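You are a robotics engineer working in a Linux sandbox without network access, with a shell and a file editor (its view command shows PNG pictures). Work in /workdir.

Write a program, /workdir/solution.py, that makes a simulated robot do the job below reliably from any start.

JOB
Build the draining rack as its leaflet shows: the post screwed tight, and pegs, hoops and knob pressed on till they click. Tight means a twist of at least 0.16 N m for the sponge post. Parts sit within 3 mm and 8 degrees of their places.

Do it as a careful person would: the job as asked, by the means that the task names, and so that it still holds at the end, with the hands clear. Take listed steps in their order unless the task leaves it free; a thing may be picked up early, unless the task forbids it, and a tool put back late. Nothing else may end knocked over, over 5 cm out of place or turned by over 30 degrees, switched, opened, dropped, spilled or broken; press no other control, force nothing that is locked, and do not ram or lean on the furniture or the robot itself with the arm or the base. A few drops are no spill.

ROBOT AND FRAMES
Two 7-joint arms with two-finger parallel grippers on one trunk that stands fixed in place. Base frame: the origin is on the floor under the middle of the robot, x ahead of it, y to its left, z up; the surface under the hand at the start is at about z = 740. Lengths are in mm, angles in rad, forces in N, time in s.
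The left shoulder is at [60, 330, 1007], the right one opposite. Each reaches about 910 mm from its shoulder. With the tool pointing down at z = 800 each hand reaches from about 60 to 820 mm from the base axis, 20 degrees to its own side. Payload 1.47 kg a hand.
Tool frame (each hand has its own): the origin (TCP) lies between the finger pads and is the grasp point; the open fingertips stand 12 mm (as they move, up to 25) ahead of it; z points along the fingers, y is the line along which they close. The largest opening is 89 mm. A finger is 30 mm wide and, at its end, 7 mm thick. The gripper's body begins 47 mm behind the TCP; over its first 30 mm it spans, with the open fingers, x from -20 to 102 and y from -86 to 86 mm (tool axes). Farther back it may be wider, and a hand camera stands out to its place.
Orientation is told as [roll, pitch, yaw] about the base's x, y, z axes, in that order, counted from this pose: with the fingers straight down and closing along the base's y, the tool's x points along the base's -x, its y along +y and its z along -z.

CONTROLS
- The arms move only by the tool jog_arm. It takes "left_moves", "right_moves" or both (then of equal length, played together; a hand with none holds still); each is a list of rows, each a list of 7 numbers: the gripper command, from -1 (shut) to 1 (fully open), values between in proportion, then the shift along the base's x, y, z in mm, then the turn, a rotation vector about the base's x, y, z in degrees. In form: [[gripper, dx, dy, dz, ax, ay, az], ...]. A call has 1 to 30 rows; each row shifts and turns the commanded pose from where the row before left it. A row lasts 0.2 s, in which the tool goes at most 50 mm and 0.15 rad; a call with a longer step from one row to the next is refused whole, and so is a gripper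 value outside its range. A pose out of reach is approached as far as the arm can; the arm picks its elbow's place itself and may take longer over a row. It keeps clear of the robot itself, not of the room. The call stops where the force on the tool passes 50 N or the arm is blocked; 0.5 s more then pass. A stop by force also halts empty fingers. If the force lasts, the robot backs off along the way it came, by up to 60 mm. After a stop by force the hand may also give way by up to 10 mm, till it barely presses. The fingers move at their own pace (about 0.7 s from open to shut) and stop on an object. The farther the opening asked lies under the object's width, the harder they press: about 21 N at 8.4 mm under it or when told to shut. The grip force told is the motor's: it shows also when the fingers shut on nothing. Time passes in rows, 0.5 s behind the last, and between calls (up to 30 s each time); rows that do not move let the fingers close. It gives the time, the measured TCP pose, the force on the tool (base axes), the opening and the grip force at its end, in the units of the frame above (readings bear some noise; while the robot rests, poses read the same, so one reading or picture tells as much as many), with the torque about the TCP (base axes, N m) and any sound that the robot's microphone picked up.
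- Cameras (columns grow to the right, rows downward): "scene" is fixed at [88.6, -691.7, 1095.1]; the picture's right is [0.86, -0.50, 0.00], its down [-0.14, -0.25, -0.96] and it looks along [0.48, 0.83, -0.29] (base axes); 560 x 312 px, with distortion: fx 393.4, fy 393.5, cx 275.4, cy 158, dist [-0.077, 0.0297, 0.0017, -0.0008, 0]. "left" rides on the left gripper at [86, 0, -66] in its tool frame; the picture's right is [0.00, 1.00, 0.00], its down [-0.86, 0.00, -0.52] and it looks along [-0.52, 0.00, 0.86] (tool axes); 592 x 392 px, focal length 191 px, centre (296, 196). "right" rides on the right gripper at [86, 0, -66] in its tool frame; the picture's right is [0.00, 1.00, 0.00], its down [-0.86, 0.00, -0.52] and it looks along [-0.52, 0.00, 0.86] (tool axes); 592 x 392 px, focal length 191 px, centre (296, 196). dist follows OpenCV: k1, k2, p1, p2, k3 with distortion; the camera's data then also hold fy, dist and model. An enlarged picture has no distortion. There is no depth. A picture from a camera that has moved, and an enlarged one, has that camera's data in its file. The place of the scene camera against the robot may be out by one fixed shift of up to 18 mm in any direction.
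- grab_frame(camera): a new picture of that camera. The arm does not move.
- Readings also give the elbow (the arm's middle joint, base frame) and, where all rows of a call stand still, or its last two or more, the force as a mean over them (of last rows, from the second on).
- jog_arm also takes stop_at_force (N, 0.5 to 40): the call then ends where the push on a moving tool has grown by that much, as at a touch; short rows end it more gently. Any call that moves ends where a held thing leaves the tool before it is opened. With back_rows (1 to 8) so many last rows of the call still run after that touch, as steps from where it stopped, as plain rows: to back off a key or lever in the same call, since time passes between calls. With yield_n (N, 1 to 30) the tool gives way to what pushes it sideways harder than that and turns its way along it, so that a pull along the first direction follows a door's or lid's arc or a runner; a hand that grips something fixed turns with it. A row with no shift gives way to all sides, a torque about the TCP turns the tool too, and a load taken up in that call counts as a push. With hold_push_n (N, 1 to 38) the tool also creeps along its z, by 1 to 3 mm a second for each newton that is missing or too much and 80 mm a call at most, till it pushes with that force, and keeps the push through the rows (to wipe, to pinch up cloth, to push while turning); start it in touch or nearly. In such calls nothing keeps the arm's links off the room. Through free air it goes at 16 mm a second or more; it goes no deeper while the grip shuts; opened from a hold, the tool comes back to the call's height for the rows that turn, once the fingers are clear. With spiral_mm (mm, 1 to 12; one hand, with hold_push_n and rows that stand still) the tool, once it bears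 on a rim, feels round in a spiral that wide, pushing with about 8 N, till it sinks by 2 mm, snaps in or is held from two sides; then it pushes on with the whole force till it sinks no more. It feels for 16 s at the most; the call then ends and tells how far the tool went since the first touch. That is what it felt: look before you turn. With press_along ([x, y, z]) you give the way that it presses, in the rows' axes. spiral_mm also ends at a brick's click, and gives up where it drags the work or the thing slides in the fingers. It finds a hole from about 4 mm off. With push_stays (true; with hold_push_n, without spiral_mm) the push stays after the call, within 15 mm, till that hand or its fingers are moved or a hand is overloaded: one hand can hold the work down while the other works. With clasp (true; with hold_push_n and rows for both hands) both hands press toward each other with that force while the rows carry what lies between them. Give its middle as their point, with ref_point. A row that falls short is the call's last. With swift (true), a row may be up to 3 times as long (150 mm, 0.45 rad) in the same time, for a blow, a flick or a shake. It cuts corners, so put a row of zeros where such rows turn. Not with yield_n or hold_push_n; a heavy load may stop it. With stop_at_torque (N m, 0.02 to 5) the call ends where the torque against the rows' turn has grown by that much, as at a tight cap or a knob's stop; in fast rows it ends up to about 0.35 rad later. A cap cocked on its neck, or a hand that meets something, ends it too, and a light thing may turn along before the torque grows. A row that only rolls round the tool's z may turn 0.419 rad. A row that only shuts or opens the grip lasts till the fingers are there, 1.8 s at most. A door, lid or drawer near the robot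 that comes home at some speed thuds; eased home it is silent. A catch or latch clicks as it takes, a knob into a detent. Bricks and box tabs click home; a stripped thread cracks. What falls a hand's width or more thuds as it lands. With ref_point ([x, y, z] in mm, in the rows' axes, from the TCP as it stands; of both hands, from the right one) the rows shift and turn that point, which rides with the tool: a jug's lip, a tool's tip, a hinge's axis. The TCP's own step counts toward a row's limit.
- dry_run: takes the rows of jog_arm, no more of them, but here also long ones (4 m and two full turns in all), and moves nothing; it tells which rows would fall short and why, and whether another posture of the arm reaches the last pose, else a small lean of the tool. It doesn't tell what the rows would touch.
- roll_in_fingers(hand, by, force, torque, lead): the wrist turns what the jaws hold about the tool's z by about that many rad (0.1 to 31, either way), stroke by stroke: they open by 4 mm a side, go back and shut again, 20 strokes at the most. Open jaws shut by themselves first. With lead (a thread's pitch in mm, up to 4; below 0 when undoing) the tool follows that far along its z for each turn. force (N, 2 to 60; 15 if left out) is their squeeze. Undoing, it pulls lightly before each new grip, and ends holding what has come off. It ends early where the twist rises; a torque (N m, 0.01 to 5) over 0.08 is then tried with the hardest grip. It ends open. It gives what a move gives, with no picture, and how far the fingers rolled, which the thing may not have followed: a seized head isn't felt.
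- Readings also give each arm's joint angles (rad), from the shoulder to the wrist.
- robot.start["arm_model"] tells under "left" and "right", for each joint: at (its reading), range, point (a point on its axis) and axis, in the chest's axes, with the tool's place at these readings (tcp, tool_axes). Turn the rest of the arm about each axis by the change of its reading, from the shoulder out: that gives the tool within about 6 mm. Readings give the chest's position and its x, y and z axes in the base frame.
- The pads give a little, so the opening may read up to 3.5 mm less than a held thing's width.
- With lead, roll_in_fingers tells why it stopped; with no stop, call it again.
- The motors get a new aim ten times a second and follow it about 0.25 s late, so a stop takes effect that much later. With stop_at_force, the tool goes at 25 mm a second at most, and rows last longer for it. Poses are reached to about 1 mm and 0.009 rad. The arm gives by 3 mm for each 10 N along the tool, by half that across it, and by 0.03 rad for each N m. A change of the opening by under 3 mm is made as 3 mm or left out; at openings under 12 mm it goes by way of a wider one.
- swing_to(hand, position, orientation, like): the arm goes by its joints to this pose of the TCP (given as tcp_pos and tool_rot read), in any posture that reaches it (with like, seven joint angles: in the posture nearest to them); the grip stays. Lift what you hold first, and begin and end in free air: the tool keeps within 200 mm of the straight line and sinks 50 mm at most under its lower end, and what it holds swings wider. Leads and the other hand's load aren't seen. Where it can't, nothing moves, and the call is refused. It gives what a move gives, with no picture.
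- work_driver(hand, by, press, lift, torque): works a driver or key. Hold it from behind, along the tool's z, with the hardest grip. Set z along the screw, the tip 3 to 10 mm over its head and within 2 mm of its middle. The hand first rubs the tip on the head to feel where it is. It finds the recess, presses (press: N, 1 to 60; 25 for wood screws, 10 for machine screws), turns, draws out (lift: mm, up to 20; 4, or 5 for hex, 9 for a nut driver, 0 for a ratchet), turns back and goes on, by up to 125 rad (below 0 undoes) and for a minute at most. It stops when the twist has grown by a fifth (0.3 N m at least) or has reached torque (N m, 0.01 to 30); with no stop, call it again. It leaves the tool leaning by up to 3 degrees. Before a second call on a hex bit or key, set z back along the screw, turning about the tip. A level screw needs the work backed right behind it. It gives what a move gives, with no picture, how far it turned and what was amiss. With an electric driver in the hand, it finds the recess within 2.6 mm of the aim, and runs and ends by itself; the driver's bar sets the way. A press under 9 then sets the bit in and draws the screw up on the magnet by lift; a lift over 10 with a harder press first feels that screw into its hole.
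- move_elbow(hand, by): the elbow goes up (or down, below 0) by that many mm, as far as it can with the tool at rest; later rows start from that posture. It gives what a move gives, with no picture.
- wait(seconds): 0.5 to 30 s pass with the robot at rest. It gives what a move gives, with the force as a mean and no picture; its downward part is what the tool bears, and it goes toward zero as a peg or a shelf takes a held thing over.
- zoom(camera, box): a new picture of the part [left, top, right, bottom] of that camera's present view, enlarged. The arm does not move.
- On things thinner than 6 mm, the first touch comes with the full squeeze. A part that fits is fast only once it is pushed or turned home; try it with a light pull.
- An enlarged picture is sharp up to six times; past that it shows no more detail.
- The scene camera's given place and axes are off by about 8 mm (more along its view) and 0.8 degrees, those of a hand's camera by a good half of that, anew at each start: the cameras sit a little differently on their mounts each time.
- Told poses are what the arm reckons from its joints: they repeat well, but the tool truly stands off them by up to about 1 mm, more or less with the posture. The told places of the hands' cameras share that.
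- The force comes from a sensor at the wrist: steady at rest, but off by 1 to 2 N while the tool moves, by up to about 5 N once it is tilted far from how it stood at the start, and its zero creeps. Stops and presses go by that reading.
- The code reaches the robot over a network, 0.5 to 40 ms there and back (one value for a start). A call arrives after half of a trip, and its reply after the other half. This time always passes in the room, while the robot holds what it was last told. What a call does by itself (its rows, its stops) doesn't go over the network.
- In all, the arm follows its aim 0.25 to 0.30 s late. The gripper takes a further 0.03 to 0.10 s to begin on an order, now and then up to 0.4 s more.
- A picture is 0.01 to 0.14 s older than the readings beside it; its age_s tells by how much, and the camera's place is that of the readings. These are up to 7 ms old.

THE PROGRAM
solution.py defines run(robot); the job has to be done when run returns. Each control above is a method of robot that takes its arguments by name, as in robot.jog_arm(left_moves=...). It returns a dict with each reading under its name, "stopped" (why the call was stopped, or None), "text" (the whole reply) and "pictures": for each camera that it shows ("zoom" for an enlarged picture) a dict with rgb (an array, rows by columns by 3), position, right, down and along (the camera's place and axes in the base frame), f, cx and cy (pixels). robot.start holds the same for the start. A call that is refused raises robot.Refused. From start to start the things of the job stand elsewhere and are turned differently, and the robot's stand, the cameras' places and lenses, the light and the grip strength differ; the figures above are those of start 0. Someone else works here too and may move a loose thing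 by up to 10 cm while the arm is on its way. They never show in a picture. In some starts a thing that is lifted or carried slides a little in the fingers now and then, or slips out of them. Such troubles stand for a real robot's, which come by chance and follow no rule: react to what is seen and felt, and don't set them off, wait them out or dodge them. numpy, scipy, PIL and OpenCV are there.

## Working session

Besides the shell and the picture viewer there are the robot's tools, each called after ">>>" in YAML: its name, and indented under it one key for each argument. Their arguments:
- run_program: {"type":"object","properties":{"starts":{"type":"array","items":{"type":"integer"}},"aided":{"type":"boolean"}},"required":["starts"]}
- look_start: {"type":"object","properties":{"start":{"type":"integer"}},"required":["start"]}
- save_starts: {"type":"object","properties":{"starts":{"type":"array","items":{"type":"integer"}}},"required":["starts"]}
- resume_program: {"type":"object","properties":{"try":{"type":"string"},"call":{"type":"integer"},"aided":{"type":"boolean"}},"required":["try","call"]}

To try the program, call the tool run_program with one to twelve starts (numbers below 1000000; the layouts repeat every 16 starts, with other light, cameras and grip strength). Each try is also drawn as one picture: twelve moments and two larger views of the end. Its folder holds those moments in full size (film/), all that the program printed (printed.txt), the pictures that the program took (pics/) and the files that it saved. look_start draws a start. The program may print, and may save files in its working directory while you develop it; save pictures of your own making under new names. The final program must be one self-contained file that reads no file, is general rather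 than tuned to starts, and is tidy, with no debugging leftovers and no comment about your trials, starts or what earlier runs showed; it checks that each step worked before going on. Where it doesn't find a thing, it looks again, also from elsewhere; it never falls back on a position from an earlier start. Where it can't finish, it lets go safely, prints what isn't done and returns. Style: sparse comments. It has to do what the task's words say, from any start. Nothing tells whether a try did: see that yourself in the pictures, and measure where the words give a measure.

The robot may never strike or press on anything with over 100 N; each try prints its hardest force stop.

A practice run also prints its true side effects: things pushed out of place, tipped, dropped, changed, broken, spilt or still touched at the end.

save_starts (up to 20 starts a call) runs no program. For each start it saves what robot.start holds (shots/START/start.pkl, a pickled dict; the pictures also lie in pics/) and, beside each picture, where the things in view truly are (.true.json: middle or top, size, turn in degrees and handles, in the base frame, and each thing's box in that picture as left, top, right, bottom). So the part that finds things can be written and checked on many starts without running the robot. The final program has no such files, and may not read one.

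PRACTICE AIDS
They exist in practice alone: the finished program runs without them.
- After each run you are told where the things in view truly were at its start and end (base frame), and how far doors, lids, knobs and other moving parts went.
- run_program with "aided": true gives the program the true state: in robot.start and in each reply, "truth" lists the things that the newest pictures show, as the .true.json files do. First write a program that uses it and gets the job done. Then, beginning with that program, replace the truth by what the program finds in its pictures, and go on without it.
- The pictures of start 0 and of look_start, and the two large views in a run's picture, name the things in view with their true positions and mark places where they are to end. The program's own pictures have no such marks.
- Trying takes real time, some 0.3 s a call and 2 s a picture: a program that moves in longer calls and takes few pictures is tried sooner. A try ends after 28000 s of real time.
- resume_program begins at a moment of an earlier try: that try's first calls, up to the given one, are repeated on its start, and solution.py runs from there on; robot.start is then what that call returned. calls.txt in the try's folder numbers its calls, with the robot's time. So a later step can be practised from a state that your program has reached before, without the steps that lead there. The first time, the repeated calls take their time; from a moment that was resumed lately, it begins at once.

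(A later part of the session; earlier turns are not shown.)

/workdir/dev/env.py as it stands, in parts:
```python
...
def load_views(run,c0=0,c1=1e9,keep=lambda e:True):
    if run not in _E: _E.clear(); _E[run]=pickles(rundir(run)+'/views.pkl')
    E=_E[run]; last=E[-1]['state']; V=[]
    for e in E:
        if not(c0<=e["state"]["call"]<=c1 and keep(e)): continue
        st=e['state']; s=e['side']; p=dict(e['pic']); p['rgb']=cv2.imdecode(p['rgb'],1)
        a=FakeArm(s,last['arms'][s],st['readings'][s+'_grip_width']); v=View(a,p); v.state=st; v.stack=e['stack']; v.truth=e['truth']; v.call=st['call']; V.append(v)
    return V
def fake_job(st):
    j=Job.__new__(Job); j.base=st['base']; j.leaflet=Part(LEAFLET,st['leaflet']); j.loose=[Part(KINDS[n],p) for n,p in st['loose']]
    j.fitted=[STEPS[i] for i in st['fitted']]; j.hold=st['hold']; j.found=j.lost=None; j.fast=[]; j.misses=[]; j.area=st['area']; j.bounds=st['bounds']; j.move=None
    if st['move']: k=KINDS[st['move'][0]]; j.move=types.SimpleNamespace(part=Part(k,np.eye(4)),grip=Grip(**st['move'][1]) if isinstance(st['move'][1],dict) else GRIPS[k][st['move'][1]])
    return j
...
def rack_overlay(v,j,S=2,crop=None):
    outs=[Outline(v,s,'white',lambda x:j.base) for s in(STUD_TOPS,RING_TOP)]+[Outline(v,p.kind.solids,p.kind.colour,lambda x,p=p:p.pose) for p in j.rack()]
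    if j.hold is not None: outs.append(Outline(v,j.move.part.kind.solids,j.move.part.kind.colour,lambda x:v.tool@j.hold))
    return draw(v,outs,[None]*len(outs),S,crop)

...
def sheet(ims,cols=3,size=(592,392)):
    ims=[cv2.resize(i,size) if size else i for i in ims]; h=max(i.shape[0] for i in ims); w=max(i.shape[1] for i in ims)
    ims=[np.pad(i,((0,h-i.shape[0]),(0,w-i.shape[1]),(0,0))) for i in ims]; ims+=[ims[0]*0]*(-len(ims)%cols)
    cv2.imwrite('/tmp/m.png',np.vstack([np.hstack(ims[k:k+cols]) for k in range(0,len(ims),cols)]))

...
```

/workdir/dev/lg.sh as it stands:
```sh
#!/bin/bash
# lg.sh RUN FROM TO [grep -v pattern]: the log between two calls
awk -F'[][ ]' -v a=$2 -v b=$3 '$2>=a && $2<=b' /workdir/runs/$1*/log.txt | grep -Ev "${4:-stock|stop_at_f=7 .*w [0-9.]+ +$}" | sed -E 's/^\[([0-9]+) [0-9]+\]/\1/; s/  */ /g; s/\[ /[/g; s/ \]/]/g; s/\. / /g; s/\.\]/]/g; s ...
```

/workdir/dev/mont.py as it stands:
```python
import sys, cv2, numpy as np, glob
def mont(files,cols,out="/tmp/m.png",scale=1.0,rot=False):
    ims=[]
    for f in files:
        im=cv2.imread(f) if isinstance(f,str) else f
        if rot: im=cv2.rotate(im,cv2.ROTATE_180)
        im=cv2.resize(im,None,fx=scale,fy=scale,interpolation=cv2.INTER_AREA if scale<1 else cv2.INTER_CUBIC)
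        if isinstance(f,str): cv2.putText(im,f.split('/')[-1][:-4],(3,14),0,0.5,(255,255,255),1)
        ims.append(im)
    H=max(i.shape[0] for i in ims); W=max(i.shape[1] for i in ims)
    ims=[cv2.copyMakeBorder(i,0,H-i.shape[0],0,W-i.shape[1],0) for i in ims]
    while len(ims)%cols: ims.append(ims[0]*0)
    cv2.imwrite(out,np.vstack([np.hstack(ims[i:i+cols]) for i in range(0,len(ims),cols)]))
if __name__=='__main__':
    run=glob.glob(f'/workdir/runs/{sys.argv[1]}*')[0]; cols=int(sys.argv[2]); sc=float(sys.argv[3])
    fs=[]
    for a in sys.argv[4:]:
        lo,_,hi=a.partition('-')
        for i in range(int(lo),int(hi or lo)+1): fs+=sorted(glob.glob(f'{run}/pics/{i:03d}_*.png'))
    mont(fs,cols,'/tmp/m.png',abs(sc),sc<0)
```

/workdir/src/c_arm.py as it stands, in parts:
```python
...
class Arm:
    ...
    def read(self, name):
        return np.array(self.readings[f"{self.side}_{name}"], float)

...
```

```bash
cd /workdir && W=200 dev/lg.sh 036_start83 268 415 "sight_load\|grip\|insert\|MOVE"; python3 - <<'P'
exec(open('/workdir/dev/env.py').read())
ims=[]
for run,calls in (('036_start83',(229,233,268,280)),('036_start76',(548,552,579))):
    for c in calls:
        v=load_views(run,c,c+3)[0]; j=fake_job(v.state); ims.append(rack_overlay(v,j,1))
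sheet(ims,3)
P
```

```text
268 sight_rack q 0.59 n 576 [2 -1.8 -0.6 -0.1]
268 sits q 0.58 n 101 [0.9 0 -1.3]
268 STEP 5 peg tip
268 MOVE peg tip [501.4 246.7 749.2] left lean 15+ skew 0 cost 3.0 final
277 grip 0 16.1 24.9 [499.3 245.5 770.2] [0.2 0.3 0.4]
277 insert
280 sight_rack q 0.62 n 695 [1 -0.1 0.4 -0.1]
280 peek q 0.74 n 31 [-0.1 0]
284 sight_load q 0.81/0.81 [-0 -0 0.2] [0 -0.5 0]
287 l 10 f2.5 [692.9 -16.3 861.9] F [0.5 0.2 0.7] w 18.4 row 5: TOUCH 
295 bear 8 [-0.2 0.7 9.7 0.1 0] -> [0.2 -1 -0.5 0.3 -0.1] F [-0.9 1.3 2.8] 
295 6.2:-0(0.2) 4.3:-0(0.3) 2.0:-0(0.5) 99.5:2(1.2) 99.5:4(1.4) 99.5:7(1.2) 99.4:9(1.7) 99.5:3(1.6)
296 grip 32 32.4 0.1 [693.5 -17.9 850.6] [0.3 -0.1 0.5]
302 sight_rack q 0.55 n 761 [-0.6 -0.3 -1 0]
302 sits q 0.83 n 99 [0.2 -1 -0.1]
302 STEP 6 peg tip
302 MOVE peg tip [502.6 -271.3 749.2] right lean 15+ skew 0 cost 3.4 final
305 SWING [0.1 -0.7 -0.6 2.4 -0.4 1.3 -0.3]
314 grip 0 16.1 24.8 [503.5 -272.5 771.4] [0.2 0 0.2]
314 insert
317 sight_rack q 0.69 n 809 [0.6 0.6 1 0.1]
317 peek q 0.59 n 30 [0.4 0.9]
321 sight_load q 0.81/0.81 [-1 0 0.4] [-0 -0.9 0]
324 r 10 f2.5 [696.6 -63.2 853.3] F [0.3 -0.3 0.4] w 18.8 row 10: TOUCH 
328 bear 8 [0.9 -1.2 -0.1 0.2 0.2] -> [0.7 -0.8 -0.2 0.3 -0.4] F [0 -0.1 0.9] 
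328 99.8:3(0.3) 99.8:6(0.4) 99.8:8(0.8) 99.8:1(0.1)
329 grip 32 31.9 0.0 [696.5 -63.2 853.2] [0.3 -0.1 0]
335 sight_rack q 0.69 n 856 [2.4 -0.2 -0.2 -0.2]
335 sits q 0.72 n 99 [0.8 0.8 -1]
335 STEP 7 peg tip
335 MOVE peg tip [531.8 333.9 749.2] left lean 30+ skew 0 cost 4.4 final
338 SWING [0.1 -0.7 -0.6 2.4 -0.4 1.3 -0.3]
347 grip 0 16.1 25.4 [529.2 337.7 772.8] [0.3 0.1 0.1]
347 insert
350 sight_rack q 0.68 n 626 [0.4 0 -0.2 -0.2]
350 peek q 0.50 n 26 [0 0.1]
354 sight_load q 0.78/0.78 [-0.3 0 0.2] [0 -0.5 0]
357 l 10 f2.5 [694.2 -111.4 867] F [0.3 -0.3 0.6] w 16.1 row 4: TOUCH 
362 bear 8 [0.3 -0.3 12.7 -0 0.1] -> [0.3 -0.7 12.2 -0.1 0] F [0.1 -0.2 0.9] 
362 12.6:3(0.1) 12.5:5(0.5) 12.4:8(0.5) 12.2:9(0.6) 12.2:1(0.2)
366 l 10 f2.5 [696.2 -112.1 866.6] F [0.3 -0.4 0.8] w 16.1 row 4: TOUCH 
370 bear 8 [2.4 -0.9 12.3 -0.1 0] -> [2.6 -1.1 12.2 -0.2 0] F [0.4 0 0.8] 
370 12.3:3(0.4) 12.3:6(0.9) 12.2:8(0.9) 12.2:1(0.4)
374 l 10 f2.5 [694.7 -113.6 866.5] F [0.3 -0.2 0.9] w 16.1 row 4: TOUCH 
379 bear 8 [0.9 -2.4 12.2 -0.2 0] -> [0.6 -2.4 12.2 -0.1 0.1] F [0.1 0.3 0.8] 
379 12.2:2(0.4) 12.1:6(0.1) 12.2:8(1.3) 12.1:9(1.5) 12.2:1(0.3)
383 l 10 f2.5 [694 -112.7 866.5] F [0.3 -0.3 0.7] w 16.1 row 4: TOUCH 
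388 bear 8 [0.2 -1.6 12.2 -0.1 0.1] -> [0.1 -1.5 12.2 0.2 -0.1] F [0.1 -0.1 1] 
388 12.1:3(0.6) 12.1:6(0.6) 12.0:7(0.4) 12.1:10(0.8) 12.2:1(0.1)
392 l 10 f2.5 [691.8 -111.8 866.7] F [0.4 -0.6 1] w 16.1 row 4: TOUCH 
396 bear 8 [-2.2 -0.6 12.4 0.2 0] -> [-2 -1 12.4 0.1 0.1] F [-0.1 -0.1 1] 
396 12.4:3(0.4) 12.3:6(1.3) 12.3:9(1.3) 12.4:1(0.1)
400 l 10 f2.5 [693.1 -109.5 864.4] F [0.7 -0.3 -0.2] w 18.8 row 6: TOUCH 
408 bear 8 [-0.6 1.7 10.1 -0.3 0] -> [-0.2 1.5 0.6 -0.1 0.1] F [-0.2 -0.1 1.3] 
408 7.9:-0(0.6) 4.8:0(0.4) 2.9:0(0.1) 0.7:1(0.3) 0.5:4(0.6) 0.5:6(0.4) 0.4:9(1.3) 0.6:1(0.2)
409 grip 32 32.4 0.1 [693.5 -109.5 854.9] [0.6 -0.5 0.3]
415 sight_rack q 0.60 n 519 [-2 -1.2 0.2 0.3]
415 sits q 0.92 n 104 [0.2 -0.6 0.2]
415 STEP 8 plate hoop
415 MOVE plate hoop [692 193.2 778.7] left lean 0+ skew 0 cost 2.0 final
```

View /tmp/m.png

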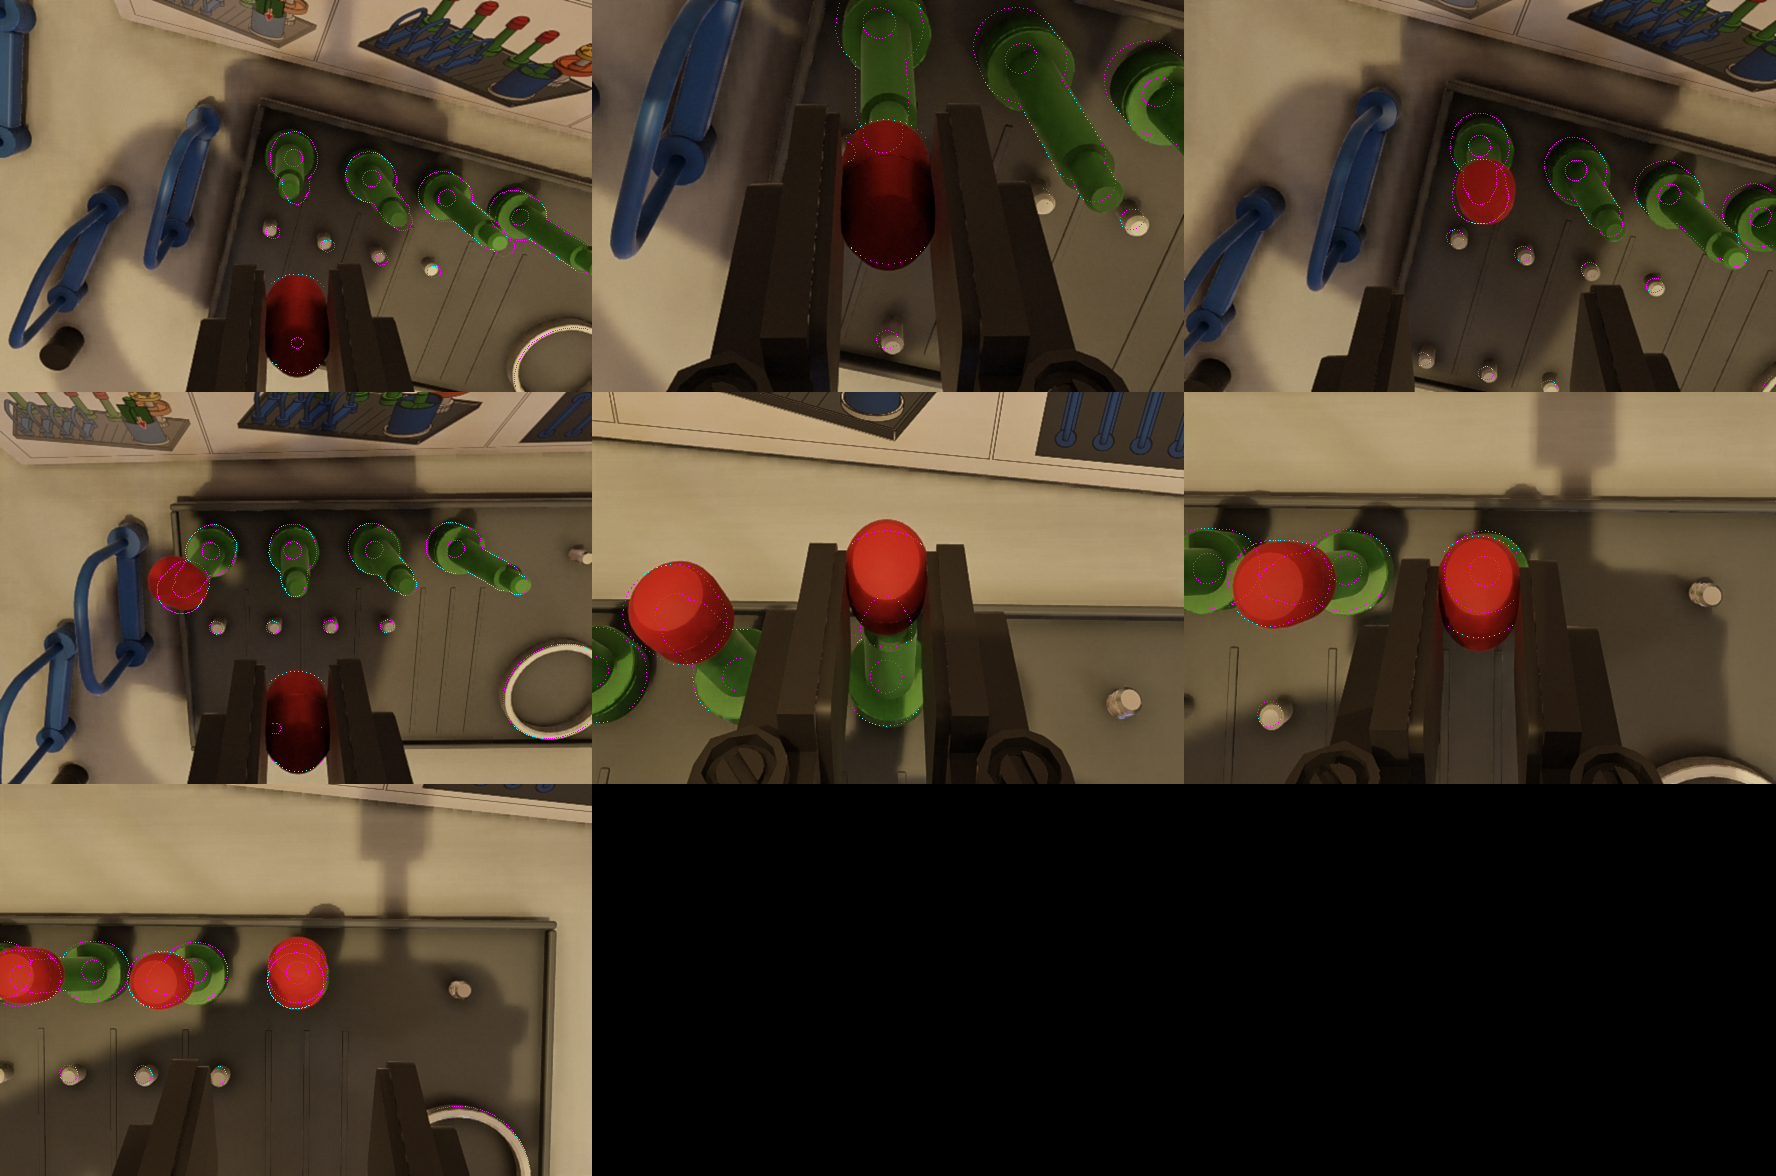

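```bash
cd /workdir && W=200 dev/lg.sh 036_start75 551 587; echo; W=200 dev/lg.sh 036_start79 739 800 | head -24;  W=200 dev/lg.sh 036_start80 820 860 | head -14; python3 - <<'P'
exec(open('/workdir/dev/env.py').read())
ims=[]
for run,c0,c1 in (('036_start75',551,587),('036_start79',745,775),('036_start80',805,835)):
    v=load_views(run,c0,c1,lambda e:'sits' in e['stack'] and 'search' not in e['stack'])[-1]; j=fake_job(v.state); ims+=[v.rgb[...,::-1],rack_overlay(v,j,1)]
sheet(ims[::2]+ims[1::2],3)
P
```

```text
551 sight_rack q 0.87 n 1614 [-0.7 -0.4 -0.1 -0]
551 TILT q 0.90 [-0 -0 0.1] [-0.5 -0]
551 sits q 0.92 n 254 [-0.2 -0.1 0.5]
551 STEP 11 plate hoop
551 MOVE plate hoop [797.1 246.3 778.7] left lean 15+ skew 0 cost 3.0 final
560 grip 0 6.0 26.9 [785.4 242.7 829.4] [0.2 0.2 -0.2]
560 insert
563 sight_rack q 0.90 n 1001 [0.4 -0 0.2 0]
567 sight_load q 0.94/0.94 [-0.1 0 0.1] [0 -0 0.1]
570 l 9 f2.5 [639.3 13.8 842.5] F [-0.1 0 0] w 6.0 row 9: TOUCH 
574 bear 8 [-0.4 -0.6 1.5 0.1 0.2] -> [0.1 -0.9 1.5 -0 0.3] F [-0.1 0 1] 
574 1.5:3(0.9) 1.4:7(1.6) 1.4:8(1.6) 1.5:1(0.1)
579 l 1 [639.5 15 841.1] F [-2.2 0.4 13.2] w 6.0 snap
580 bear 26 [0.1 -0.9 1.5 -0 0.3] -> [0.1 0.2 0.1 -0.1 0.5] F [0.7 0.1 0.5] snap
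580 1.4:5(1.7) 1.3:7(1.4) 1.3:10(2.3) 1.2:13(2.4) 0.2:14(2.1) 0.1:0(0.7)
581 grip 20 20.0 0.0 [639.3 14.9 840.7] [-0.1 0 -0.5]
587 sight_rack q 0.93 n 1668 [-0.5 0.1 0.1 -0.1]
587 TILT q 0.91 [0 -0 0] [0.2 -0.1]
587 sits q 0.93 n 216 [0.1 -0.1 -0]
587 STEP 12 sponge post

739 sight_rack q 0.69 n 1152 [-0.2 0.1 -0 0.2]
739 sits q 0.73 n 242 [0 0.3 -0.4]
739 STEP 17 cutlery divider
739 MOVE cutlery divider [523.3 -289.2 788.1] right lean 0+ skew 0 cost 2.0 final
742 sight_part q 0.75 n 216 [0.5 -0.2 0.3]
748 grip 0 15.9 28.0 [523.9 -287.9 845.9] [-0.1 -0.4 0.4]
748 insert
751 sight_rack q 0.74 n 852 [-0.1 0 0 -0.1]
755 sight_load q 0.88/0.88 [0.8 0 -0.8] [-0.2 1.1 0.1]
758 r 30 f2.5 [626.3 -99.6 881.6] F [0.2 -0.2 -0.2] w 15.9 
759 r 12 f2.5 [626.7 -99.8 862.1] F [0 -0.2 0.5] w 15.9 row 12: TOUCH 
763 bear 8 [0.7 0.5 0.5 -0.3 -0.1] -> [2.3 0.9 0 -0.1 -0] F [-0.2 -0.2 0.9] 
763 0.4:3(0.7) 0.1:6(0.4) 99.8:9(1.2) 0.0:1(0.3)
764 grip 30 29.6 0.0 [628.7 -99.2 861.5] [-0.1 -0.2 0.1]
770 sight_rack q 0.58 n 1235 [0.2 -0.1 -0.1 0]
770 sits q 0.25 n 64 [0.2 0.5 -0.2]
770 search
779 candidates [('0.98', [630.0, -97.0, 816.0], [-1.0, -0.0, 10.0], 1), ('0.98', [626.0, -103.0, 804.0], [0.0, 1.0, 10.0], 1), ('0.93', [622.0, -101.0, 828.0], [1.0, -0.0, 10.0], 1), ('0.80', [631.0, 
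788 candidates [('0.89', [627.0, -96.0, 803.0], [-1.0, 3.0, -10.0], 1), ('0.89', [626.0, -103.0, 805.0], [-1.0, -3.0, -9.0], 1), ('0.89', [629.0, -97.0, 816.0], [-1.0, -0.0, 10.0], 1), ('0.86', [625.0
788 survey
791 SWING [0.1 -0.7 -0.6 2.4 -0.4 1.3 -0.3]
823 bear 8 [-0.7 0.2 -0 0.1 -0.2] -> [0.6 0.1 -0.1 -0 0.1] F [-0.4 -0.3 1.7] 
823 99.8:4(0.6) 99.7:8(1.1) 99.8:9(1.9) 99.9:2(0.5)
824 grip 30 29.7 0.0 [594.7 -88.5 861.8] [-0.5 0.1 -0.1]
830 sight_rack q 0.56 n 1489 [1.4 -1.1 -0.3 0]
830 sits q 0.29 n 65 [0.5 0.2 -0.6]
830 search
839 candidates [('0.97', [594.0, -93.0, 804.0], [0.0, 1.0, 10.0], 1), ('0.91', [590.0, -91.0, 805.0], [-2.0, -2.0, -10.0], 1), ('0.89', [598.0, -87.0, 826.0], [0.0, -2.0, 10.0], 1), ('0.85', [594.0, -
848 candidates [('0.89', [595.0, -93.0, 811.0], [-1.0, -3.0, -9.0], 1), ('0.87', [594.0, -93.0, 804.0], [0.0, 1.0, 10.0], 1), ('0.86', [595.0, -85.0, 803.0], [-1.0, 2.0, -10.0], 1), ('0.81', [592.0, -
848 survey
```

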